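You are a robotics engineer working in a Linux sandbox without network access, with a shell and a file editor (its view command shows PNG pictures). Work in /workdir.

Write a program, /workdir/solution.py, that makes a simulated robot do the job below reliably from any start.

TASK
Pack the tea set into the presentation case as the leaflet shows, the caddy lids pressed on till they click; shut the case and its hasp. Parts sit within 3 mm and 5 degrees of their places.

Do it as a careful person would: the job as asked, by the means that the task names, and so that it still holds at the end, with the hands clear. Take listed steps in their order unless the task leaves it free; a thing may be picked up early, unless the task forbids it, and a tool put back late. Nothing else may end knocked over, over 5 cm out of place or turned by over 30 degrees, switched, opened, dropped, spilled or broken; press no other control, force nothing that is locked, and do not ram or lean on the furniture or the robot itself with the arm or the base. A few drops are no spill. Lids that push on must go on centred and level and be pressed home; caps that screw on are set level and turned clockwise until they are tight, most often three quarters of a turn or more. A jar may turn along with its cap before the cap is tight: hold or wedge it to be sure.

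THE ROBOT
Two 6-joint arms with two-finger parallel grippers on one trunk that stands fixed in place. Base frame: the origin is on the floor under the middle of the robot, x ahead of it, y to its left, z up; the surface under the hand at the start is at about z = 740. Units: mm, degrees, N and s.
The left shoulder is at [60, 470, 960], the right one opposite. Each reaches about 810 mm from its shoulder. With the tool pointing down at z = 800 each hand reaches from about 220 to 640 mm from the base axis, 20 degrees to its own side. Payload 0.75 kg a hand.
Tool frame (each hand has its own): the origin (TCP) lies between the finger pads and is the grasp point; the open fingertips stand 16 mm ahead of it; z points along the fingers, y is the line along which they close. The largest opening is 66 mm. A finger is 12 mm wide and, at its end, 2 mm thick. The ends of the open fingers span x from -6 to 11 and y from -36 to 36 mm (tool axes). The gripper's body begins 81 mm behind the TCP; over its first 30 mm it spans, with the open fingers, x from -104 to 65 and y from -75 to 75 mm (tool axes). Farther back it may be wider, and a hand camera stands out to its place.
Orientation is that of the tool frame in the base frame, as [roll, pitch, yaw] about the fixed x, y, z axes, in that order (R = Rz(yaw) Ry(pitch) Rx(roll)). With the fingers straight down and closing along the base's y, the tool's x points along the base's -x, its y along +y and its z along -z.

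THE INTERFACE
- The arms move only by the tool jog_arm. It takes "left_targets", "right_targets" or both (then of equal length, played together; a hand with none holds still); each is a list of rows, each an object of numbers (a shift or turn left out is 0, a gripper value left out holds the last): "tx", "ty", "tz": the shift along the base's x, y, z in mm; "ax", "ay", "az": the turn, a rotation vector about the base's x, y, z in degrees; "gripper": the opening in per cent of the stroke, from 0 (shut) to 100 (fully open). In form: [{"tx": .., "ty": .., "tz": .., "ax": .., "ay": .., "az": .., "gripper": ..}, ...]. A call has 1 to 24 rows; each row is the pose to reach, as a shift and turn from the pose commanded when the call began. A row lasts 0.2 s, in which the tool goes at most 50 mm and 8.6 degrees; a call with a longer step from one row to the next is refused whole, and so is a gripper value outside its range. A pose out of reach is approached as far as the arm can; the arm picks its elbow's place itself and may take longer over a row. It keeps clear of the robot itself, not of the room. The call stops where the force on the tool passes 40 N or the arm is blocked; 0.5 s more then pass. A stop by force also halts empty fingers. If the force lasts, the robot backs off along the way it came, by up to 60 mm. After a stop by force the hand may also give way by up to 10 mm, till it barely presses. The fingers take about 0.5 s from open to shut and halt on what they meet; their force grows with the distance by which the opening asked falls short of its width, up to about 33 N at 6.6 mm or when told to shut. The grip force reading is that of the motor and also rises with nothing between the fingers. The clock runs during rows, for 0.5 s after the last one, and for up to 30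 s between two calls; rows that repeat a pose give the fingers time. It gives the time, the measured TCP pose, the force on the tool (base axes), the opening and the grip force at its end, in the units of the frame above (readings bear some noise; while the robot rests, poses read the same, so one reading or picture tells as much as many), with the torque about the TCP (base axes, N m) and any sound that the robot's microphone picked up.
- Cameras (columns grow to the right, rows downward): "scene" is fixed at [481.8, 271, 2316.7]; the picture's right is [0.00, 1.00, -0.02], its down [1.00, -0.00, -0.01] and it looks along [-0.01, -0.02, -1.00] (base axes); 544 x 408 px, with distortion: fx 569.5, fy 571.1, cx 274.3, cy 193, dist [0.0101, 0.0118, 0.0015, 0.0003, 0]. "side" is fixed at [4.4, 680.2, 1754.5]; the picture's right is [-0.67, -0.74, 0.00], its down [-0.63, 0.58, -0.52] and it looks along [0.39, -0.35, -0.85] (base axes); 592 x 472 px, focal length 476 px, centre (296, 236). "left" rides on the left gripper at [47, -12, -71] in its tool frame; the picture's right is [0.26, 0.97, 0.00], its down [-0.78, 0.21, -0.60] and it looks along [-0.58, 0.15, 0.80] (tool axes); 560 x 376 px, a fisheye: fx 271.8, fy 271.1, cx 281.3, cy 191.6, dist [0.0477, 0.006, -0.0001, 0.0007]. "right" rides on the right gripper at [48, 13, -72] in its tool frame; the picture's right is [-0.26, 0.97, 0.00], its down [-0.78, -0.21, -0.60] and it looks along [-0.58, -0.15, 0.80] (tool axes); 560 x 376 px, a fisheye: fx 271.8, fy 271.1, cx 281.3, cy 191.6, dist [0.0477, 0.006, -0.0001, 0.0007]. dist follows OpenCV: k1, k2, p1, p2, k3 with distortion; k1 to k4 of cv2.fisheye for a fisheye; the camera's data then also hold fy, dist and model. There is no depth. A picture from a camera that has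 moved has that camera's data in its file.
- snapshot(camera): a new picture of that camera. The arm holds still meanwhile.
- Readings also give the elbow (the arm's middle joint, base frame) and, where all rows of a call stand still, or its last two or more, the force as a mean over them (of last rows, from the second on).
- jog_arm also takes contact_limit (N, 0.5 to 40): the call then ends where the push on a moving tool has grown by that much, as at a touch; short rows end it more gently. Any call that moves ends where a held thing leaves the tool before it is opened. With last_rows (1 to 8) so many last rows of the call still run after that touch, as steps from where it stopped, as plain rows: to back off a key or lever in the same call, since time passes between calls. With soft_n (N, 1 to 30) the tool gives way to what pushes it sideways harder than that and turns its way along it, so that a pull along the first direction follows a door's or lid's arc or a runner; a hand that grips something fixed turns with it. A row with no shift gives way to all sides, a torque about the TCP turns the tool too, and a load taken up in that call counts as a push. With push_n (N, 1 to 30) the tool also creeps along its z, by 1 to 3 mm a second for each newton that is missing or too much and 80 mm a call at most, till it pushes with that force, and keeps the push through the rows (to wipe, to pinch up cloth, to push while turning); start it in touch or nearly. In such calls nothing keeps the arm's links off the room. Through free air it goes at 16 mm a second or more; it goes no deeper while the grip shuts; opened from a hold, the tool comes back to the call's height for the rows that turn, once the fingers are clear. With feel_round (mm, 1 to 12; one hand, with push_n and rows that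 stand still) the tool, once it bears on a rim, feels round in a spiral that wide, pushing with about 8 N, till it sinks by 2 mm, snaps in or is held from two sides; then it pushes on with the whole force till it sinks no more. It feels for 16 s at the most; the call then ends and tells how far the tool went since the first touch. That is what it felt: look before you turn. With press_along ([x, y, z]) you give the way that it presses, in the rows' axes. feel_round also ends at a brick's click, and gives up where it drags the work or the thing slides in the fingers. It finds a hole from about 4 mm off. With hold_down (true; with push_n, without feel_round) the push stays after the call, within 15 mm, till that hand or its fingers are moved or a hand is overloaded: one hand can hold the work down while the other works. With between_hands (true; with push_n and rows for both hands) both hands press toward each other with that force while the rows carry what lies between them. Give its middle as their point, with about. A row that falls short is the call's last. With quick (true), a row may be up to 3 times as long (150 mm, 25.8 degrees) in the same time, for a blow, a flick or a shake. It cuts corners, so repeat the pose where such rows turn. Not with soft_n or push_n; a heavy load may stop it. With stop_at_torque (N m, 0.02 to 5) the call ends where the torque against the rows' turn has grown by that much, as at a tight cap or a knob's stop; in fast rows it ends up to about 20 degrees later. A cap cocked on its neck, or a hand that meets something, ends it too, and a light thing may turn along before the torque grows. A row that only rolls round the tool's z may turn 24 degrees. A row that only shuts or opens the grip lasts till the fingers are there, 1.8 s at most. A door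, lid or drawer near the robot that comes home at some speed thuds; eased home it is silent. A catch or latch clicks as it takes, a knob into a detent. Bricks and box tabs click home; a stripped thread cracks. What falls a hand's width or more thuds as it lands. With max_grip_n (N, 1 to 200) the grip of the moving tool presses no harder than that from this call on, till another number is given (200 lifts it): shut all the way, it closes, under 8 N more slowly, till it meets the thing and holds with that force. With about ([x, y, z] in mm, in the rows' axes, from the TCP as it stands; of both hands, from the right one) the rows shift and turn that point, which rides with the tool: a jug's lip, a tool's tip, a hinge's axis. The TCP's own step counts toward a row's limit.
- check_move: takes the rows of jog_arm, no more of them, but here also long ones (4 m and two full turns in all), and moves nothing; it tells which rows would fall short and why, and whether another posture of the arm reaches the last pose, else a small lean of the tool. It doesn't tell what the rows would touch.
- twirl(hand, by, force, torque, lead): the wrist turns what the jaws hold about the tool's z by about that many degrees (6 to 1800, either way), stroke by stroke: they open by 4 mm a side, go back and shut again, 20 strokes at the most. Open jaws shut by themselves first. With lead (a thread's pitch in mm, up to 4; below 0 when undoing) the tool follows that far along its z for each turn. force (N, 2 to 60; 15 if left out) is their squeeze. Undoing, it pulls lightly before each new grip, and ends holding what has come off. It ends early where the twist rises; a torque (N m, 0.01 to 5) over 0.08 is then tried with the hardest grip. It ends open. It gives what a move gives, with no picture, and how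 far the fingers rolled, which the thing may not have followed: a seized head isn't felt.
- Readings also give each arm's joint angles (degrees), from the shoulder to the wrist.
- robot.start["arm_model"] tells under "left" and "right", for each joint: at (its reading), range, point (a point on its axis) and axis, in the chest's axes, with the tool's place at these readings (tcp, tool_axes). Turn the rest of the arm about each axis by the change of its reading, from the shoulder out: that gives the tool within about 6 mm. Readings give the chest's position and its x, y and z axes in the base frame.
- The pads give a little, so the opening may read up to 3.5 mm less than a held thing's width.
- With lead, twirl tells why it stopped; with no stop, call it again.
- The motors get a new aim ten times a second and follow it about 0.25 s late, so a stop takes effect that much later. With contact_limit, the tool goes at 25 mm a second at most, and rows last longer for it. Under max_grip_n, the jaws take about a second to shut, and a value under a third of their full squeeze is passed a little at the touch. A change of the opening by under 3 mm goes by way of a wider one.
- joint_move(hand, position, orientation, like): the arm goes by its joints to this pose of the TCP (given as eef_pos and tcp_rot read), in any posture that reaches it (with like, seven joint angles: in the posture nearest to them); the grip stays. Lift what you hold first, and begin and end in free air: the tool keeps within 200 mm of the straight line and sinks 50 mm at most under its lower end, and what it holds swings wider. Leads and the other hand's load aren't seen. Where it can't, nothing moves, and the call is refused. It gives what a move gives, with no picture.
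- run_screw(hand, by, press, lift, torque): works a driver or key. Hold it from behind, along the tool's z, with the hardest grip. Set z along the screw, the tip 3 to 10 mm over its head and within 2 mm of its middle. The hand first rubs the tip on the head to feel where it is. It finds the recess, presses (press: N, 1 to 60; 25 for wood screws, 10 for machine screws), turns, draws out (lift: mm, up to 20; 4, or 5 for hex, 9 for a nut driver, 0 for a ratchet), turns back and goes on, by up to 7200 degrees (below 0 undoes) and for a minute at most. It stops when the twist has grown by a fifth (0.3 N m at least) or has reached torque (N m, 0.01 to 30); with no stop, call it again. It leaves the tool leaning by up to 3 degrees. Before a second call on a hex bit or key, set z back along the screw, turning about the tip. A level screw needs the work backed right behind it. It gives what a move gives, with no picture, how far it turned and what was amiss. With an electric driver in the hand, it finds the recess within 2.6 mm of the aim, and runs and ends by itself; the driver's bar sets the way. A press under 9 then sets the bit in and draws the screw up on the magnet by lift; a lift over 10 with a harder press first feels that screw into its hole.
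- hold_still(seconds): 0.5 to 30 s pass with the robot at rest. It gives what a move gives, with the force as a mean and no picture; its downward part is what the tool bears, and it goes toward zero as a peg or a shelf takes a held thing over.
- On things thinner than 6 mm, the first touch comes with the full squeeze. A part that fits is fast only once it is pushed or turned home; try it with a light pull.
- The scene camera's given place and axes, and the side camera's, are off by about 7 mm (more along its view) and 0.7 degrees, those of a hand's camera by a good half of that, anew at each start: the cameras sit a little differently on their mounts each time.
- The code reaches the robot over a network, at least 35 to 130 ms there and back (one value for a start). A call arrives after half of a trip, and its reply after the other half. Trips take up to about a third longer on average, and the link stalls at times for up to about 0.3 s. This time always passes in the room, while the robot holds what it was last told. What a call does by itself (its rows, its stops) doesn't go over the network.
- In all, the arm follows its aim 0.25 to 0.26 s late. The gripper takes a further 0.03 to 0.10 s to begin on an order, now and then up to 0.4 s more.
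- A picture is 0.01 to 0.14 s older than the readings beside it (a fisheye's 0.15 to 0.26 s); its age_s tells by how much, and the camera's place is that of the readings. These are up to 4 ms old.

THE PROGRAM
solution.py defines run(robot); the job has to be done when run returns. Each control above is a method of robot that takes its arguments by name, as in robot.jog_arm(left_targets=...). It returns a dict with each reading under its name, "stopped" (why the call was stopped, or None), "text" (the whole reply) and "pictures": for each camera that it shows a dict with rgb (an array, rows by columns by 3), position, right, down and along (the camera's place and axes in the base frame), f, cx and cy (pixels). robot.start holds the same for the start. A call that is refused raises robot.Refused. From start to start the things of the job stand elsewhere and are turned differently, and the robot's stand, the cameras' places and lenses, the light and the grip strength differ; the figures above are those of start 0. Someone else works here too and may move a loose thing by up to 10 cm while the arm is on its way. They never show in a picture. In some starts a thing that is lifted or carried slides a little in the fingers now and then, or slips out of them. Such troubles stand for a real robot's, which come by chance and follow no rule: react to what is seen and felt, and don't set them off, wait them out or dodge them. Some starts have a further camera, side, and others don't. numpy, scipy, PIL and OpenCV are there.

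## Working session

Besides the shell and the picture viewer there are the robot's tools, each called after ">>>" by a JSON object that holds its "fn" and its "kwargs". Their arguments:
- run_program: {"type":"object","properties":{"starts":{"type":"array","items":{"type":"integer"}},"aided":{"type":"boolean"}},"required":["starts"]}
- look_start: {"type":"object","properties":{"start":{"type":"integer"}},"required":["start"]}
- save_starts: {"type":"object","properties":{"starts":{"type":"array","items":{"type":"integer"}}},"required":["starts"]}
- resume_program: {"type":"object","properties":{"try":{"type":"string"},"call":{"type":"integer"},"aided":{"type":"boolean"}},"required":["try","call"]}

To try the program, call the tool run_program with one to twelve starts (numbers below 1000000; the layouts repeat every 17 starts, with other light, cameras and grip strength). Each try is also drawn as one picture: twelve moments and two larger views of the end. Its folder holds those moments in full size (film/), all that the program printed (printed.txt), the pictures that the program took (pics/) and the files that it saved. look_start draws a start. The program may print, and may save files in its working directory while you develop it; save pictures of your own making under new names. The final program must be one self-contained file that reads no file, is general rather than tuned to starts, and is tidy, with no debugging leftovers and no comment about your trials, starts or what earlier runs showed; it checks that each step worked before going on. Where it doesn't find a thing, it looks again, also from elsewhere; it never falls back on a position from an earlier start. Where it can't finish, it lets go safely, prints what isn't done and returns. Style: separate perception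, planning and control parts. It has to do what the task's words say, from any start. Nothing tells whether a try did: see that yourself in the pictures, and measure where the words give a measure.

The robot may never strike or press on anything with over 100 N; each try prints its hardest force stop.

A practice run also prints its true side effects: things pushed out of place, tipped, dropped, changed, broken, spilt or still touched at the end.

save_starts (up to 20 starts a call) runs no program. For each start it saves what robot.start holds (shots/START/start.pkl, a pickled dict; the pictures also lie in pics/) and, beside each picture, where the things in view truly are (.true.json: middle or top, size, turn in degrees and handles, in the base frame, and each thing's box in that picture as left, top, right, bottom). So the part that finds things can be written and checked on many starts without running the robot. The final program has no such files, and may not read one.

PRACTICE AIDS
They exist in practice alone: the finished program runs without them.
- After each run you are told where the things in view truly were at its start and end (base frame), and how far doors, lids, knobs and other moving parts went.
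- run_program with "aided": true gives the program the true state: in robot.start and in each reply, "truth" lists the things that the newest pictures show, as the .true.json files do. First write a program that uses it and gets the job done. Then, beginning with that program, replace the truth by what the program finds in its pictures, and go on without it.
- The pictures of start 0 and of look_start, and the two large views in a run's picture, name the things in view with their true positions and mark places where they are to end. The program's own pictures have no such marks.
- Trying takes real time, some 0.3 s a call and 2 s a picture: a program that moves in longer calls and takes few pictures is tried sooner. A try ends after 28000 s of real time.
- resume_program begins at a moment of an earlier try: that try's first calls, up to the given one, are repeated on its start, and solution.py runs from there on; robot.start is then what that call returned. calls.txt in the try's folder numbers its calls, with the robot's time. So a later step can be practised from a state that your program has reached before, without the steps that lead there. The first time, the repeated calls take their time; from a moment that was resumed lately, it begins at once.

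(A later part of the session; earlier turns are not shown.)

```bash
cd /workdir && cat src/j_eyes.py src/j_track.py src/l_places.py
```

```text
class Eyes:
    """Takes pictures, and places their cameras by the edges of the case and the boards."""

    def __init__(self, robot, world):
        self.robot, self.world, self.calibration = robot, world, world.calibration
        pictures = robot.start['pictures']
        self.gains = {camera: white_balance(pictures[camera]) for camera in ('scene',) + SIDES}
        self.blank = {side: self._seat(side, pictures[side], robot.start[side + '_finger_gap']) for side in SIDES}

    def _seat(self, side, picture, gap):
        """Finds the camera's place on the hand; gives a view that knows how far each pixel is from being hidden."""
        calibration = self.calibration
        view = View(picture, calibration.mount(side))
        calibration.seat_camera(side, camera_seat(view, gap))
        calibration.observe(view, lambda x: calibration.mount(side, x),
                            [(lambda eye: finger_outline(gap), lambda x: small_poses(0 * x[..., :6]), view.hidden)], (2, 2))
        free = np.pad(1 - (view.hidden | finger_mask(view, pose(), FULL_GAP)), 1)
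        view.inset = cv2.distanceTransform(free, cv2.DIST_L2, 3)[1:-1, 1:-1]
        return view

    def _place(self, name):
        return lambda x: self.calibration.landmark(name, x)

    def _shapes(self, names, hidden):
        return [(lambda eye, name=name: self.world.landmark_outline(name, eye), self._place(name), hidden)
                for name in names]

    def _covered(self, view, margin):
        covered = np.zeros_like(view.hidden)
        for points in self.world.covers():
            paint_hull(covered, view, points)
        return grown(covered, margin) | view.hidden

    def overhead(self, picture=None):
        picture = picture or self.robot.snapshot(camera='scene')['pictures']['scene']
        return View(picture, self.calibration.mount('scene'), self.gains['scene'])

    def find_landmarks(self):
        """Finds the case and the boards afresh from above; gives the view."""
        view = self.overhead()
        if not self.world.survey_from_above(view):
            raise Trouble('the case or a board is not in sight')
        before = self.world.landmarks()
        self.calibration.observe(view, lambda x: self.calibration.mount('scene', x),
                                 self._shapes(before, self._covered(view, 1)), (4, 3, 2, 2))
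        self.world.follow(before)
        self.world.update_leaflet(view)
        return view

    def look(self, arm):
        """A view from the arm's camera; it also tells how the part in the hand sits there."""
        calibration, side = self.calibration, arm.side
        picture = self.robot.snapshot(camera=side)['pictures'][side]
        arm.angles = arm.linkage.solve(camera_pose(picture) @ inverse(calibration.base[side]))[0]
        view = View(picture, arm.pose @ calibration.mount(side), self.gains[side])
        view.side, view.angles = side, arm.angles
        view.hidden |= finger_mask(view, arm.pose, arm.gap)
        gilded = np.zeros_like(view.hidden)
        paint_hull(gilded, view, self.world.case_hulls()[0])
        view.labels[(gilded > 0) & (view.labels == BOARD)] = GREY
        if arm.load:
            seen = see_in_hand(view, arm.pose, arm.load.shape, arm.hold)
            arm.load.merit = seen.merit
            arm.carry(arm.load, inverse(arm.pose) @ seen.T)
        before = self.world.landmarks()
        self.locate(view)
        if view.astray:
            for name in view.astray:
                calibration.loosen(name, (6.0, 6.0, 2.0))
            self.locate(view)
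        self.world.follow(before)
        arm.carry(arm.load, arm.hold)
        return view

    def locate(self, view):
        """Places a hand's view by the landmarks and learns from it, unless they are not where they should be.

        Afterwards view.astray names the landmarks that were not, and view.anchor is the case's pose.
        """
        calibration, world = self.calibration, self.world

        def camera(x):
            return calibration.tool(view.side, view.angles, x) @ calibration.mount(view.side, x)

        view.place(camera(calibration.x))
        covered = self._covered(view, 4)
        names, doubt = [], 0.0
        for name, T in world.landmarks().items():
            points = apply(T, world.landmark_outline(name, apply(inverse(T), view.eye)).point)
            points = points[sample(covered, view.project(points), 1, cv2.INTER_NEAREST) == 0]
            if len(points) >= 6:
                names.append(name)
                doubt = max(doubt, calibration.doubt(view, camera, self._place(name), points[::4]))
        guesses = [None] if names else []
        if doubt > 12.0:
            guesses += [calibration.explain_turn(camera, view.T[:3, :3] @ rotvec) for rotvec in rough_turns(view, world)]
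        reaches = [reach for reach in (20, 14, 10, 7) if reach < 3 * doubt] + [5, 3, 2, 2]
        before, fits = calibration.state(), []
        for guess in guesses:
            counts = calibration.observe(view, camera, self._shapes(names, covered), reaches, guess)
            fits.append((np.sum(counts, 0) @ vec(1.0, -0.62), dict(zip(names, counts)), calibration.state()))
            calibration.restore(before)
            if np.sum(counts, 0) @ vec(1.0, -0.85) > 0.0 and fits[-1][0] > 25.0:
                break
        merit, view.support, after = max(fits, key=lambda fit: fit[0], default=(0.0, {}, before))
        view.astray = [name for name, (agreeing, visible) in view.support.items()
                       if agreeing < (0.6 if name == 'case' else 0.5) * visible - 8]
        if not view.astray and (doubt < 20.0 or merit > 12.0):
            calibration.restore(after)
        view.place(camera(calibration.x))
        view.anchor = world.case
        height, width = view.hidden.shape
        ground = view.on_level(np.mgrid[1.5:width:4, 1.5:height:4].T, TABLE_Z)
        view.cluttered = grown(cv2.resize(np.uint8(~world.in_work_area(ground)), (width, height)), 3)

    def relocate(self, view):
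        """Places an earlier view anew, by what has been learnt since."""
        before = self.calibration.state()
        self.calibration.forget_slack(view.side, 0.0)
        self.locate(view)
        self.calibration.restore(before)
        view.place(self.world.case @ inverse(view.anchor) @ view.T)


# ======================================================================
# Perception: a known part in one close view
# ======================================================================

def disc(reach, step):
    """Level shifts up to the reach."""
    axis = np.arange(-(reach // step), reach // step + 1) * step
    shifts = np.stack(np.meshgrid(axis, axis, [0.0]), -1).reshape(-1, 3)
    return shifts[np.linalg.norm(shifts, axis=1) <= reach]


def trimmed(part, sights):
    """The part; the teapot turned a little, till its spout and its handle cover what is least tinted in the pictures."""
    def merit(angle):
        total, T = -0.17 * abs(angle), part.T @ pose(R=turn_z(angle))
        for view, hidden in sights:
            edges = TEAPOT.tubes(apply(inverse(T), view.eye)).placed(T)
            uv = view.project(edges.point + vec(-1.2, 1.2)[:, None, None] * edges.outward)
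            level = np.log(sample(view.image, uv) + 3)
            inner, outer = np.minimum(np.linalg.norm(level[..., ::2] - level[..., 1:2], axis=-1), 0.45)
            total += (outer - inner) @ (sample(hidden, uv, 1, cv2.INTER_NEAREST) == 0).all(0)
        return total

    if part.shape is TEAPOT:
        part.T = part.T @ pose(R=turn_z(max(range(-20, 21), key=merit)))
    return part


def see_again(world, view, part, reach=14.0):
    """The part as the view shows it, within reach of where it was and resting as it did."""
    shape, shifts = part.shape, disc(reach, 1.5)
    sights = [(view, world.hidden_at(view, part.middle, [part]))]
    turns = [0.0] if shape is not SCOOP and abs(part.T[2, 2]) > 0.9 else [0.0, -9.0, 9.0]
    prior = spread(8, 8, 0.7, 0.02, 0.02, 10) if abs(part.T[2, 2]) > 0.9999 else LYING_TILTED
    starts = [(part.T, prior)]
    for angle in turns:
        T = turned_about(part.T, part.middle, turn_z(angle))
        starts.append((shifted(T, shifts[contrast(shape.core, T, sights, shifts).argmax()]), prior))
    return trimmed(best_rest(shape, starts, sights), sights)


def see_packed(world, views, part, place):
    """The part as the views show it at its place, or caught on the way there."""
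    top = apply(part.T, UP * part.shape.height)
    sights = [(view, world.hidden_at(view, top, [part] + world.beneath(place))) for view in views]
    shifts, best = disc(6.0, 1.5), Part(part.shape, part.T)
    for lift in np.linspace(0.0, place.entry, 2 + int(place.entry / 9.0)):
        shape, T = Sunk(part.shape, UP, place.sunk + 1.0 - lift if place.sunk else -1.0), shifted(part.T, UP * lift)
        T = shifted(T, shifts[contrast(shape, T, sights, shifts).argmax()] * (lift > 0))
        seen = best_rest(shape, [(T, spread(4, 4, 3, 5, 5, 6))], sights)
        if seen.merit > best.merit + 0.04:
            best = Part(part.shape, seen.T, seen.merit)
    return trimmed(best, sights)


def see_in_hand(view, tool, shape, hold):
    """The part as the view shows it between the fingers; hold is the pose that it should have in the tool's frame."""
    T, sights = tool @ hold, [(view, view.hidden)]
    pad = apply(T, UP * shape.grip[0])
    at_pad = np.kron(np.eye(2), tool[:3, :3].T)
    at_pad[:3, 3:] = tool[:3, :3].T @ np.radians(np.cross(np.eye(3), pad - T[:3, 3])).T
    prior = at_pad.T @ spread(2, 0.6, 2, 2, 5, 3) @ at_pad
    best = Part(shape, T, 0.4)
    for shift, reaches in ((0.0, ()), (2.0, ()), (-2.0, ()), (0.0, (14, 10))):
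        fit = refine(shape.outline, sights, shifted(T, shift * T[:3, 2]), prior, reaches + (6, 4, 3, 2), T)
        if fit.support > best.merit + 0.02 * (abs(shift) + len(reaches)):
            best = Part(shape, fit.T, fit.support)
    shifts, least = disc(9.0, 1.5)[:, [0, 2, 1]] @ tool[:3, :3].T, best.merit + 0.15
    for angle in sorted(range(-84, 85, 12), key=abs):
        if best.merit > SURE:
            break
        start = turned_about(T, pad, turn(angle * tool[:3, 1]))
        start = shifted(start, shifts[contrast(shape, start, sights, shifts).argmax()])
        fit = refine(shape.outline, sights, start, prior, (9, 6, 4, 3, 2))
        if fit.support > max(best.merit, least):
            best = Part(shape, fit.T, fit.support)
    return trimmed(best, sights)


def see_hasp(world, view):
    """The hasp's angle as the view shows it, and its shift from where it should be; or None."""
    brass = np.uint8((view.image @ np.float32(YELLOWER) > 0.2 * view.image[..., 1] + 2.0) & (view.hidden == 0))
    contours = cv2.findContours(brass, cv2.RETR_EXTERNAL, cv2.CHAIN_APPROX_SIMPLE)[0]
    patches = [np.float32(cv2.convexHull(contour)[:, 0]) for contour in contours if cv2.contourArea(contour) > 300]
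    best = (0.5, None)
    for angle in range(-40, 91, 2):
        corners = apply(world.case @ hasp_pose(world.lid_angle, angle), HASP_PLATE)
        plate, middle = np.float32(view.project(corners)), corners.mean(0)
        for patch in patches:
            here, there = centroid(plate), centroid(patch)
            shift = (view.rays(there) - view.rays(here)) * norm(middle - view.eye)
            common = cv2.intersectConvexConvex(plate + np.float32(there - here), patch)[0]
            merit = common / (cv2.contourArea(plate) + cv2.contourArea(patch) - common) - 0.02 * norm(shift)
            if merit > best[0]:
                best = (merit, (angle, shift))
    say('   hasp', best)  #DEV
    return best[1]


def centroid(polygon):
    moments = cv2.moments(polygon)
    return vec(moments['m10'], moments['m01']) / (moments['m00'] + 1e-9)

# ======================================================================
# Planning: the places of the parts, in the leaflet's order
# ======================================================================

class Place:
    """Where a part belongs: over a well, its foot at a height, having passed a rim at another (case's frame).

    It is sunk so deep into what bears it, unless it goes over that, as a caddy's lid does.
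    """

    def __init__(self, name, shape, well, foot, rim, base=None):
        self.name, self.shape, self.base = name, shape, base
        self.T = pose([*WELLS[well][:2], foot] if well else [0.0, np.mean(SCOOP_SLOT), foot])
        self.entry = rim - foot
        self.sunk = 0.0 if shape in CADDY_LIDS else self.entry


def in_well(name, shape):
    return Place(name, shape, name, INSERT_TOP - WELLS[name][3], INSERT_TOP)


def on_top(name, shape, base, entry):
    rim = base.T[2, 3] + base.shape.height
    return Place(name, shape, base.name, rim - entry, rim, base)


def leaflet_places():
    teapot, pitcher = in_well('teapot', TEAPOT), in_well('pitcher', PITCHER)
    infuser = on_top('infuser', INFUSER, teapot, 31.0)
    pot_lid = Place('teapot lid', POT_LID, 'teapot', infuser.T[2, 3] + INFUSER.height - 7.0,
                    infuser.T[2, 3] + INFUSER.height, infuser)
    caddies = [in_well('red caddy', RED_CADDY), in_well('green caddy', GREEN_CADDY)]
    saucers = [in_well('saucer %d' % number, SAUCER) for number in (1, 2, 3, 4)]
    return ([teapot, pitcher, infuser, on_top('sieve', SIEVE, pitcher, 8.0), pot_lid] + caddies
            + [on_top(shape.name, shape, caddy, 12.5) for shape, caddy in zip(CADDY_LIDS, caddies)] + saucers
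            + [on_top('cup' + saucer.name[-2:], CUP, saucer, 9.0) for saucer in saucers]
            + [Place('scoop', SCOOP, None, INSERT_TOP - SCOOP_SLOT_DEPTH, INSERT_TOP)])


PLACES = leaflet_places()
```

```bash
cd /workdir && cat src/l_grasp.py src/e_turned.py
```

```text
# ======================================================================
# Planning: grasps, and the legs by which a part gets to its place
# ======================================================================

HOVER, OPEN_PLAY, RELEASE_PLAY = 62.0, 14.0, 7.0
RISKY = 4.0
SHARP_FEET = {RED_CADDY: 8.0, GREEN_CADDY: 8.0, RED_LID: 8.0, GREEN_LID: 8.0, POT_LID: 8.0, SAUCER: 6.0, SCOOP: 3.0}


def opening(shape, play):
    return min(shape.width + play, FULL_GAP)


def ring_grasps(shape, leans):
    """The tool's poses in the part's frame, by lean and by azimuth; the fingers close across the part's axis."""
    height, depth = shape.grip
    pad = pose(-vec(PAD_X, 0.0, depth))
    return np.array([[pose([x, 0.0, height], tool_axes(azimuth, lean)) @ pad for x, azimuth in shape.holds] for lean in leans])


def lean_of(poses):
    return np.degrees(np.arccos(np.clip(-poses[..., 2, 2], -1, 1)))


def backed_off(poses, distance):
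    """The poses drawn back along their axes; those that lean much are righted on the way, to keep the wrist bent."""
    righting = np.maximum(lean_of(poses) - 42.0, 0.0)[..., None] * min(distance / HOVER, 1.0)
    turns = small_poses(np.concatenate([0 * poses[..., :3, 2], unit(np.cross(UP, poses[..., :3, 2])) * righting], -1))
    righted = turns @ poses
    righted[..., :3, 3] = poses[..., :3, 3] - distance * righted[..., :3, 2]
    return righted


def facing(shape, T, linkage):
    """The same pose, but a round part is turned about its axis to face the way it leans, or away from the shoulder."""
    if not shape.round:
        return T
    way = -UP if 0.98 > abs(T[2, 2]) else bearing(linkage.azimuth(T[:3, 3]))
    return T @ pose(R=turn_z(heading(way @ T[:3, :3])))


def pose_risks(arm, poses, gap, ground, others, dip):
    """How risky each pose is for taking or leaving a part, coming along the tool's axis; inf where it will not do.

    The fingers may reach so far (dip) into the ground.
    """
    linkage, shape, poses = arm.linkage, poses.shape[:-2], poses.reshape(-1, 4, 4)
    angles, spare = linkage.solve(poses)
    lean = lean_of(poses)
    keep = np.flatnonzero((spare > 1.0) & (lean < 63.0))
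    balls = hand_balls(gap)
    tips = balls[:, 2] > 10.0
    depth, room = np.zeros(len(poses)), np.full(len(poses), FAR)
    depth[keep] = np.minimum(arm_room(linkage, poses[keep], balls[tips], ground), 0.0)
    keep = keep[depth[keep] > -dip]
    for distance, solids, where in ((dip, ground, ~tips), (0.0, others, slice(None)), (18.0, others, slice(None)),
                                    (40.0, others, slice(None)), (HOVER, ground + others, slice(None))):
        if len(keep):
            clear = arm_room(linkage, backed_off(poses[keep], distance), balls[where], solids)
            room[keep] = np.minimum(room[keep], clear + 8.0 * (solids is ground))
            keep = keep[clear > (0.0 if solids is ground else 1.5)]
    merits = (np.minimum(room, 12.0) + 1.5 * depth - 0.12 * lean - 0.002 * lean ** 2 + 0.25 * np.minimum(spare, 22.0)
              - 0.012 * np.abs(angles[:, 5]))
    for T in arm.shunned:
        merits -= 10.0 * are_alike(poses, T)
    risks = np.full(len(poses), np.inf)
    risks[keep] = np.exp(-merits[keep] / 6.0)
    return risks.reshape(shape)


class Target:
    """Where a part is to be set down: on the ground, or at its place in the case."""

    def __init__(self, T, place=None):
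        self.T, self.place = T, place
        self.entry, self.sunk = (place.entry, place.sunk) if place else (0.0, 0.0)

    def poses(self, shape, linkage):
        """The target's pose, in each of the turns about the upright that will do."""
        turns = [0.0, 180.0] if shape is SCOOP else [0.0]
        if shape.round and self.T[2, 2] > 0.5:
            turns = np.arange(0, 360, 15.0) + linkage.azimuth(self.T[:3, 3]) - heading(self.T[:3, 0])
        return np.array([turned_about(self.T, self.T[:3, 3], turn_z(angle)) for angle in turns])


class Leg:
    """One carry: the arm, its grasp, and where the part is set down."""

    def __init__(self, risk, arm, grasp, target):
        self.risk, self.arm, self.grasp, self.target = risk, arm, grasp, target


def safest(legs):
    return min((leg for leg in legs if leg), key=lambda leg: leg.risk, default=None)


class LegPlanner:
    """Finds carries for one part among the others."""

    def __init__(self, rig, part, but=(), case=None):
        """The parts in but are left out, and the case may be taken to stand at another pose."""
        world = rig.world
        self.rig, self.world, self.part, self.shape = rig, world, part, part.shape
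        self.ground = world.grounds(case)
        self.obstacles = world.furniture() + world.case_solids(case)[1:] + world.part_solids([part, *but])
        self.others = {arm: self.obstacles + [rig.parked_hand(rig.other(arm))] for arm in rig.arms}
        self.leans = np.arange(-100, 101, 10) if part.tilt > 35 else np.r_[-55:-44:5, -40:41:10, 45:56:5]
        self.grasps = ring_grasps(self.shape, self.leans)
        self.known = {}

    def can_take(self):
        return any(self.pick_risks(arm, self.part.T).min() < RISKY for arm in self.rig.arms)

    def pick_risks(self, arm, T):
        key = arm, T.tobytes()
            poses = facing(self.shape, T, arm.linkage) @ self.grasps
            self.known[key] = pose_risks(arm, poses, opening(self.shape, OPEN_PLAY), self.ground, self.others[arm], 1.0)

    def place_risks(self, arm, target, grasps):
        """Risks and poses of the tool, for each of the target's turns and each grasp."""
        poses = target.poses(self.shape, arm.linkage)[:, None] @ grasps
        others = [solid for solid in self.others[arm] if solid.distance(apply(solid.to_own, target.T[:3, 3])) > 1.0]
        return pose_risks(arm, poses, opening(self.shape, RELEASE_PLAY), self.ground, others, 5.0), poses

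    def arrival_risks(self, arm, target):
        """For each grasp, the risk of the best way to set the part down."""
        key = arm, target
            alike = self.shape.round and target.T[2, 2] > 0.999
            grasps = self.grasps[:, :1] if alike else self.grasps
            risks = self.place_risks(arm, target, grasps.reshape(-1, 4, 4))[0].min(0).reshape(grasps.shape[:2])
            self.known[key] = risks * (2.0 if target.place else 1.0)

    def leg(self, T, target):
        """The best single carry from the pose T to the target, or None."""
        legs = []
        for arm in self.rig.arms:
            if max(arm.linkage.distance(T[:3, 3]), arm.linkage.distance(target.T[:3, 3])) < 775.0:
                risks = self.pick_risks(arm, T)
                if np.isfinite(risks).any():
                    risks = risks + self.arrival_risks(arm, target) + 0.002 * np.abs(self.leans)[:, None] * (T[2, 2] > 0.8)
                if np.isfinite(risks).any():
                    grasp = facing(self.shape, T, arm.linkage) @ self.grasps[np.unravel_index(risks.argmin(), risks.shape)]
                    legs.append(Leg(risks.min() + 0.04 * self.rig.is_parked(arm), arm, inverse(T) @ grasp, target))
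        return safest(legs)

    def free_spots(self, cost, count, keep_out=None):
        """Level spots with room around them, the cheapest first and some way apart."""
        world, radius = self.world, min(self.shape.span, 28.0)
        points = world.middle + np.stack(np.meshgrid(np.arange(-176, 260, 8.0), np.arange(-520, 520, 12.0), [0.0]), -1).reshape(-1, 3)
        points[:, 2] = world.ground(points)
        ring = Edges.circle(np.zeros(3), radius + 4.0, ANY_CHANGE, 8).point
        around = points[:, None] + ring
        level = np.all(world.ground(around) == points[:, 2:], 1) & world.in_work_area(around).all(1)
        points = points[level & ~world.over_case(points)]
        column = points[:, None] + UP * vec(6, 20, 40, 70)[:, None]
        room = room_of(column, radius, self.obstacles + world.case_solids())
        costs = cost(points) - 2.0 * np.minimum(room, 30.0)
        costs[room < 8.0] = np.inf
        if keep_out is not None:
            costs[keep_out(points, self.shape.span)] = np.inf
        spots = []
        while len(spots) < count and np.isfinite(costs.min()):
            spots.append(points[costs.argmin()])
            costs[np.linalg.norm(points - spots[-1], axis=1) < 55.0] = np.inf
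        return spots

    def rests(self, spot, tilt, azimuth):
        """Targets on the ground at the spot, with the part tilted by so much, in the turns that differ."""
        turns = [0.0] if self.shape.round and tilt < 45 else np.arange(0, 180 if self.shape is SCOOP else 360, 45.0)
        for yaw in turns:
            T = pose(spot, turn_z(azimuth + yaw) @ turn([0.0, tilt, 0.0]))
            if tilt > 45:
                T = shifted(T, (spot - apply(T, self.shape.middle)) * vec(1, 1, 0))
            T = self.world.dropped(self.shape, T)
            points = apply(T, np.vstack(self.shape.hulls))
            low = points[points[:, 2] < spot[2] + 12.0]
            if (np.all(self.world.ground(low) == spot[2]) and self.world.in_work_area(low - vec(8, 0, 0)).all()
                    and room_of(points[None], 0.0, self.obstacles + self.world.case_solids())[0] > 5.0):
                yield Target(T)

    def by_way_of(self, relay, target):
        """The first of two legs, with the risk of both."""
        second = self.leg(relay.T, target)
        first = second and self.leg(self.part.T, relay)
        return first and Leg(first.risk + second.risk + 0.25, first.arm, first.grasp, relay)

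    def nearest_linkage(self, T):
        return min((arm.linkage for arm in self.rig.arms), key=lambda linkage: linkage.distance(T[:3, 3]))

    def plan(self, target):
        """The first leg of the best way to the target, straight there or by way of a free spot; or None."""
        best = self.leg(self.part.T, target)
        ends = [self.nearest_linkage(T).shoulder for T in (self.part.T, target.T)]

        def stretch(points):
            return np.max([np.abs(np.linalg.norm((points - end)[:, :2], axis=1) - 400.0) for end in ends], 0)

        if not best or best.risk > 0.9:
            for number, spot in enumerate(self.free_spots(stretch, 6)):
                best = safest([best] + [self.by_way_of(relay, target) for relay in self.rests(spot, 0.0, 0.0)])
                if best and best.risk < 1.0 + number:
                    break
        return best or self.fetch()

    def way_down(self, arm):
        """A free spot on which the arm can set down the part as it holds it."""
        here, grasp = self.part.T[:3, 3], inverse(arm.hold)[None]
        spots = self.free_spots(lambda points: np.linalg.norm(points - here, axis=1), 8)
        for tilt in (0.0, 18.0, 63.0, 90.0):
            for spot in spots:
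                for rest in self.rests(spot, tilt, arm.linkage.azimuth(spot)):
                    if self.place_risks(arm, rest, grasp)[0].min() < 3.0:
                        return rest
        raise Trouble('no spot is found to set down the %s' % self.shape.name)

    def fetch(self, keep_out=None):
        """A leg that takes the part to where its arm works best, upright if that can be, else lying handily; or None."""
        T, linkage = self.part.T, self.nearest_linkage(self.part.T)
        spots = self.free_spots(lambda points: np.abs(np.linalg.norm((points - linkage.shoulder)[:, :2], axis=1) - 420.0)
                                + 0.2 * np.linalg.norm(points - T[:3, 3], axis=1), 5, keep_out)
        tipped = [18.0] + [tilt for tilt in self.shape.tilts if tilt % 180] if self.part.tilt > 35 else []
        for tilt in [0.0] + tipped:
            best = None
            for spot in spots:
                righted = Target(self.world.dropped(self.shape, pose(spot, turn([0.0, 18.0, 0.0]))))
                best = safest([best] + [self.by_way_of(rest, righted) if tilt > 45 else self.leg(T, rest)
                                        for rest in self.rests(spot, tilt, linkage.azimuth(spot))])
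                if best and best.risk < 0.5:
                    break
            if best:
                return best
        return None


def plan_leg(rig, parts, target):
    """One of the parts with its next leg toward the target; or a neighbour that hinders it, with a leg out of the way."""
    plans = []
    for part in sorted(parts, key=lambda part: norm(part.middle - target.T[:3, 3])):
        leg = LegPlanner(rig, part).plan(target)
        if leg and leg.risk < RISKY:
            return part, leg
        plans += [(part, leg)] if leg else []
    for part in parts:
        if not LegPlanner(rig, part).can_take():
            near = [other for other in rig.world.parts if not other.place and 0.0 < norm(other.middle - part.middle) < 160.0]
            near.sort(key=lambda other: norm(other.middle - part.middle))
            for but in [[other] for other in near] + [near[:count] for count in range(2, len(near) + 1)]:
                leg = LegPlanner(rig, part, but).can_take() and LegPlanner(rig, but[0]).fetch(
                    lambda points, radius: np.linalg.norm(points - part.middle, axis=1) < 150.0)
                if leg:
                    return but[0], leg
    if not plans:
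        raise Lost(parts[0], 'cannot be taken as it lies')
    return min(plans, key=lambda plan: plan[1].risk)


def plan_twist(rig, teapot):
    """The arm and its grasp, in the case's frame, that take the packed teapot by its neck."""
    stack = [part for part in rig.world.parts if norm((part.middle - teapot.middle)[:2]) < 15.0]
    neck = Part(TEAPOT_NECK, rig.world.case @ teapot.place.T @ pose(UP * TEAPOT.profile[-2, 1]))
    leg = LegPlanner(rig, neck, stack).leg(neck.T, Target(neck.T))
    if not leg:
        raise Trouble('no way is found to turn the teapot')
    return leg.arm, inverse(rig.world.case) @ neck.T @ leg.grasp


def stop_height(arm, target):
    """How high over its seat the arm's load hangs when it is seated or the fingertips are about to meet the rim."""
    up = target.T[2, :3]
    tips = (apply(inverse(arm.hold), hand_balls(arm.gap)[:, :3]) @ up).min() - (arm.load.shape.body @ up).min()
    return max(target.sunk + 0.4 - tips, 0.0) if target.sunk or not target.place else 0.0


def way_in(rig, arm, seat, target):
    """The tool's poses that take its load from just over the rim to just under it.

    A part with a sharp foot goes in tipped: its low edge dips past the rim and slides to the wall; then it is righted.
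    In a well the low edge leads; a lid that goes over a neck trails it.
    """
    shape, foot = arm.load.shape, apply(seat, arm.hold[:3, 3])
    lowest = stop_height(arm, target) - target.entry

    def posed(way, tilt, shift, height):
        tipped = turned_about(seat, foot, turn(np.cross(UP, way) * (tilt if target.sunk else -tilt)))
        return shifted(tipped, way * shift + UP * (target.entry + max(height, lowest)))

    way = unit(np.cross(seat[:3, 1], UP))
    if target.place and shape in SHARP_FEET:
        tilt, ways = SHARP_FEET[shape], [way, -way]
        balls, solids = hand_balls(arm.gap), rig.world.obstacles([arm.load])
        rooms = [min(arm_room(arm.linkage, [posed(way, tilt, -2.0, 5.0), posed(way, tilt, 2.5, -1.0)],
                              balls[balls[:, 2] < 0.0], solids).min(), 8.0)
                 + way @ bearing(arm.linkage.azimuth(foot)) for way in ways]
        way = ways[np.argmax(rooms)]
        say('   way', way, np.round(rooms, 1))  #DEV
        if max(rooms) > -1.0:
            return [posed(way, *step) for step in ((tilt, -2.0, 5.5), (tilt, -2.0, -2.0), (tilt, 2.8, -4.0),
                                                   (0.0, 1.5, -5.5), (0.0, 0.0, -7.0))]
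    return [posed(way, 0.0, 0.0, 3.0), posed(way, 0.0, 0.0, -7.0)]

# ======================================================================
# Shapes: the parts of the tea set. A part's frame lies in the middle of its foot, z along its axis.
# ======================================================================

CHINA, STEEL, WOOD, KNOB = bits(GREY), bits(GREY, DARK) | MIRROR, bits(BROWN), bits(NAVY, CLOTH)
RED_PAINT, GREEN_PAINT = bits(RED, RUST, BROWN), bits(GREEN, OLIVE)


class Turned:
    """A round part.

    profile: (radius, height, materials from there up) of its outside; rings: (radius, height, change of colour, kind)
    of further edges; tilts: how it can come to rest; grip: (height, depth in the fingers) at which it is held;
    holds: (shift along x, azimuth) of the ways to hold it.
    """
    round, holds = True, [(0.0, azimuth) for azimuth in range(0, 360, 15)]

    def __init__(self, name, profile, rings, tilts, grip):
        self.name, self.rings, self.tilts, self.grip = name, rings, tilts, grip
        self.profile = np.array([row[:2] for row in profile], float)
        self.skins = np.array([row[2] for row in profile])
        self.radius, self.height = self.profile.max(0)
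        self.span = self.radius
        self.width = 2 * float(self.radius_at(grip[0]))
        self.middle = vec(0, 0, self.height / 2)
        a = (np.arange(36) + 0.5) * 2 * np.pi / 36
        self.radial = np.c_[np.cos(a), np.sin(a), 0 * a]
        self.body = (self.profile[:, None, :1] * self.radial[::2] + self.profile[:, None, 1:] * UP).reshape(-1, 3)
        self.hulls, self.core = [self.body], self

    def radius_at(self, heights):
        return np.interp(heights, self.profile[:, 1], self.profile[:, 0], left=0.0, right=0.0)

    def distance(self, points):
        h = points[..., 2]
        side = np.hypot(points[..., 0], points[..., 1]) - np.interp(h, self.profile[:, 1], self.profile[:, 0])
        end = np.maximum(-h, h - self.height)
        return np.hypot(np.maximum(side, 0), np.maximum(end, 0)) + np.minimum(np.maximum(side, end), 0)

    def pierced(self, eye, points, front_only):
        """Whether the lines of sight to the points run through the part."""
        d = unit(points - eye)
        level = (self.profile[:, 1] - points[:, 2:]) / np.where(np.abs(d[:, 2:]) < 1e-3, 1e-3, d[:, 2:])
        nearest = -np.sum(points[:, :2] * d[:, :2], 1) / (np.sum(d[:, :2] ** 2, 1) + 1e-9)
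        t = np.c_[level, nearest[:, None] * vec(0.15, 0.5, 1.0)]
        q = points[:, None] + t[..., None] * d[:, None]
        limit = np.c_[np.broadcast_to(self.profile[:, 0], level.shape), self.radius_at(q[:, -3:, 2])]
        inside = np.hypot(q[..., 0], q[..., 1]) < limit - 0.06
        return np.any(inside & (t < -0.3) if front_only else inside, 1)

    def silhouette(self, eye):
        r, h = self.profile.T
        count = len(self.radial)
        radial = np.tile(self.radial, (len(r), 1))
        points = np.repeat(r, count)[:, None] * radial + np.repeat(h, count)[:, None] * UP
        pieces = [Edges(points, np.c_[-radial[:, 1], radial[:, 0], radial[:, 2]], radial, ANY_CHANGE,
                        np.repeat(self.skins | np.roll(self.skins, 1) * (h > 0), count))
                  [(np.repeat(r, count) > 16.8) | (np.arange(len(points)) % 2 == 0)]]
        away, toward = math.hypot(eye[0], eye[1]) + 1e-6, math.atan2(eye[1], eye[0])
        for k in np.flatnonzero(np.diff(h) > 2.5):
            cosine = (r[k] + (eye[2] - h[k]) * (r[k + 1] - r[k]) / (h[k + 1] - h[k])) / away
            for sign in (1, -1) if abs(cosine) < 1 else ():
                out = bearing(math.degrees(toward + sign * math.acos(cosine)))
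                a, b = r[k] * out + h[k] * UP, r[k + 1] * out + h[k + 1] * UP
                seen = math.sqrt(max(norm(b - a) ** 2 - float((b - a) @ unit(a - eye)) ** 2, 0.0))
                if seen > 2.1:
                    pieces.append(Edges.line(a, b, out, ANY_CHANGE, round(seen / 4), self.skins[k]))
        edges = Edges.join(pieces)
        edges = edges[~self.pierced(eye, edges.point, False)]
        outward = unit(np.cross(edges.tangent, edges.point - eye))
        from_axis = edges.point - UP * np.clip(edges.point[:, 2:], 1.0, self.height - 1.0)
        sign = np.sign(np.sum(outward * from_axis, 1))
        return Edges(edges.point, edges.tangent, outward * sign[:, None], ANY_CHANGE, edges.inside)

    def outline(self, eye):
        pieces = [self.silhouette(eye)]
        for radius, height, change, kind in self.rings:
            ring = Edges.circle(height * UP, radius, change, 28)
            if kind == 'mouth':
                opening = ring.point + (eye - ring.point) * (self.height - height) / max(eye[2] - height, 1e-3)
                clear = np.hypot(opening[:, 0], opening[:, 1]) < self.profile[-1, 0] - 1.5
                pieces.append(ring[clear & (eye[2] > height + 15)])
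            elif kind == 'knob':
                pieces.append(ball_edges(eye, height * UP, radius, change))
            else:
                facing = np.sum(ring.outward * unit(eye - ring.point), 1) > 0.25
                keep = facing & ~self.pierced(eye, ring.point, True) & ((eye[2] > height + 2) | (kind == 'band'))
                pieces.append(Edges(ring.point, ring.tangent, -UP, change)[keep])
        return Edges.join(pieces)


def ball_edges(eye, centre, radius, change):
    """The outline of a ball on a lid, as far as the lid does not hide it."""
    edges = Edges.circle(np.zeros(3), radius, change, 12).placed(pose(centre, turn_onto(UP, unit(eye - centre))))
    return edges[(edges.point[:, 2] > centre[2] - 0.6 * radius) & (eye[2] > centre[2])]


class Teapot(Turned):
    """A round body with a spout toward -x and a handle toward +x; these are (x, height, radius) along their middles."""
    round, holds = False, [(0.0, end + azimuth) for end in (0, 180) for azimuth in range(-30, 31, 15)]
    TUBES = (np.array([(-32, 19.5, 5.4), (-41, 23, 5.0), (-46, 33, 4.3), (-49, 41, 3.9), (-55, 46.5, 3.6)]),
             np.array([(29, 38.5, 3.2), (38, 40, 3.2), (46, 35, 3.2), (48.6, 27, 3.2), (46, 19, 3.2), (39, 15, 3.2),
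                       (32, 14, 3.2)]))
    TUBE_BOX = (vec(-58.0, -5.5, 11.0), vec(52.0, 5.5, 49.0))

    def __init__(self, *args):
        super().__init__(*args)
        self.hulls, self.span, self.core = [self.body, box_points(*self.TUBE_BOX)], 58.0, Turned(*args)

    def distance(self, points):
        return np.minimum(super().distance(points), box_distance(points, *self.TUBE_BOX))

    def tubes(self, eye):
        pieces = []
        for tube in self.TUBES:
            knots = np.insert(tube, 1, 0.0, 1)
            samples = np.concatenate([knots[:-1] + t * np.diff(knots, axis=0) for t in (0.25, 0.75)])
            along = np.tile(unit(np.diff(knots[:, :3], axis=0)), (2, 1))
            across = unit(np.cross(along, samples[:, :3] - eye))
            pieces += [Edges(samples[:, :3] + side * samples[:, 3:], along, side, ANY_CHANGE, CHINA)
                       for side in (across, -across)]
        tubes = Edges.join(pieces)
        return tubes[~self.pierced(eye, tubes.point, False)]

    def outline(self, eye):
        return Edges.join([super().outline(eye), self.tubes(eye)])


class Scoop:
    """A trough along x, open at both ends."""
    name, round, tilts, grip = 'scoop', False, (0,), (14.0, 12.0)
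    holds = [(x, azimuth) for x in (0.0, -8.0, 8.0, -16.0, 16.0) for azimuth in (0, 180)]
    half_length, radius, inner, height = 55.0, 12.1, 9.7, 15.8
    width, span, middle = 2 * radius, 56.0, vec(0, 0, height / 2)

    def __init__(self):
        self.box = vec(-self.half_length, -self.radius, 0.0), vec(self.half_length, self.radius, self.height)
        self.body = np.array([(x, sign * y, z) for x in np.linspace(-1, 1, 23) * self.half_length for sign in (1, -1)
                              for y, z in ((6.0, 0.0), (11.0, 6.0), (self.radius, self.height))])
        self.hulls, self.core = [self.body], self

    def distance(self, points):
        return box_distance(points, *self.box)

    def outline(self, eye):
        pieces, angles = [], np.radians(np.linspace(-65.0, 65.0, 9))
        for sign in (1, -1):
            for y, change in ((self.radius, -BRIGHTER), (self.inner, BRIGHTER)):
                end = vec(self.half_length - 2, sign * y, self.height)
                pieces.append(Edges.line(end * vec(-1, 1, 1), end, vec(0, sign, 0), change, 16))
            end, out = vec(sign * self.half_length, 0.0, self.height), vec(sign, 0, 0)
            across = np.c_[0 * angles, np.sin(angles), -np.cos(angles)]
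            pieces.append(Edges(end + self.inner * across, np.cross(across, out), out, ANY_CHANGE))
            for y in (self.inner, -self.radius):
                pieces.append(Edges.line(end + vec(0, y, 0), end + vec(0, y + self.radius - self.inner, 0), out, ANY_CHANGE, 2))
        return Edges.join(pieces)


def caddy(name, paint, change):
    return Turned(name, [(20.8, 0, paint | MIRROR), (21.0, 44, paint | MIRROR), (19.5, 44.1, STEEL), (19.3, 56.5, STEEL), (18.2, 58, STEEL)],
                  [(18.4, 58, ANY_CHANGE, 'rim'), (21.0, 43.4, change, 'band')], (0, 90), (37.0, 8.0))


def caddy_lid(name, paint):
    return Turned(name, [(21.2, 0, paint), (21.4, 13.1, paint), (20.7, 14, paint)],
                  [(21.0, 13.6, ANY_CHANGE, 'rim')], (0,), (7.5, 11.0))


TEAPOT = Teapot('teapot', [(r, h, CHINA) for r, h in ((20, 0), (26.7, 7), (29.8, 14), (30, 22), (30, 30), (28.9, 38),
                                                       (23, 44), (23, 50))],
                [(19.5, 50, BRIGHTER, 'mouth'), (23, 50, ANY_CHANGE, 'rim')], (0,), (32.0, 12.0))
PITCHER = Turned('pitcher', [(r, h, CHINA) for r, h in ((17.7, 0), (17.7, 3), (25.6, 10.9), (25.8, 49), (25.8, 50))],
                 [(22.8, 50, BRIGHTER, 'mouth'), (25.9, 49.6, ANY_CHANGE, 'rim')], (0, 90, 180), (38.0, 8.0))
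INFUSER = Turned('infuser', [(r, h, STEEL) for r, h in ((14, 0), (16.9, 3), (17.1, 30.6), (22.8, 30.7), (23, 33))],
                 [(15.7, 33, BRIGHTER, 'mouth'), (23, 33, ANY_CHANGE, 'rim')], (0, 80, 90, 180), (32.0, 11.0))
SIEVE = Turned('sieve', [(r, h, CHINA) for r, h in ((18, 0), (21.5, 7), (27.2, 12), (28.1, 18), (28, 19))],
               [(25.4, 19, BRIGHTER, 'mouth'), (28, 18.6, ANY_CHANGE, 'rim')], (0, 180), (16.0, 9.0))
POT_LID = Turned('teapot lid', [(14, 0, CHINA), (14, 7, CHINA), (22.7, 7.1, CHINA), (23.1, 8.9, CHINA),
                                (5, 14, KNOB), (6.5, 19.5, KNOB), (4.5, 23.5, KNOB)],
                 [(6.0, 19.0, -BLUER, 'knob')], (0, 38), (19.5, 12.0))
RED_CADDY, GREEN_CADDY = caddy('red caddy', RED_PAINT, REDDER), caddy('green caddy', GREEN_PAINT, vec(-0.6, 1, -0.4))
CADDY_LIDS = RED_LID, GREEN_LID = caddy_lid('red lid', RED_PAINT), caddy_lid('green lid', GREEN_PAINT)
SAUCER = Turned('saucer', [(27.6, 0, WOOD), (28.1, 13.2, WOOD), (27.9, 13.8, WOOD)],
                [(14.9, 4.8, ANY_CHANGE, 'mouth'), (28, 13.5, ANY_CHANGE, 'rim')], (0,), (11.5, 12.0))
CUP = Turned('cup', [(r, h, CHINA) for r, h in ((12.3, 0), (12.3, 3), (16.5, 7.1), (20.8, 14), (22.9, 23), (25, 33.5),
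                                                (24.9, 34))],
             [(23.1, 34, BRIGHTER, 'mouth'), (25, 33.6, ANY_CHANGE, 'rim')], (0, 63, 180), (32.5, 7.0))
SCOOP = Scoop()
TEAPOT_NECK = Turned('teapot', [(23, 0, CHINA), (23, 10.3, CHINA), (6.5, 15.4, KNOB), (6.5, 25, KNOB)], [], (0,), (6.0, 12.5))

TEA_SET = {TEAPOT: 1, PITCHER: 1, INFUSER: 1, SIEVE: 1, POT_LID: 1, RED_CADDY: 1, GREEN_CADDY: 1, RED_LID: 1,
           GREEN_LID: 1, SAUCER: 4, CUP: 4, SCOOP: 1}


class Part:
    """One thing of the set, at a pose; merit tells how well the pictures bore that out.

    place is where it is packed; tries counts how often it has been set there.
    """

    def __init__(self, shape, T, merit=0.0):
        self.shape, self.T, self.merit, self.place, self.tries = shape, T, merit, None, 0

    @property
    def middle(self):
        return apply(self.T, self.shape.middle)

    @property
    def tilt(self):
        return angle_between(self.T[:3, 2], UP)

    def hulls(self):
        return [apply(self.T, hull) for hull in self.shape.hulls]
```

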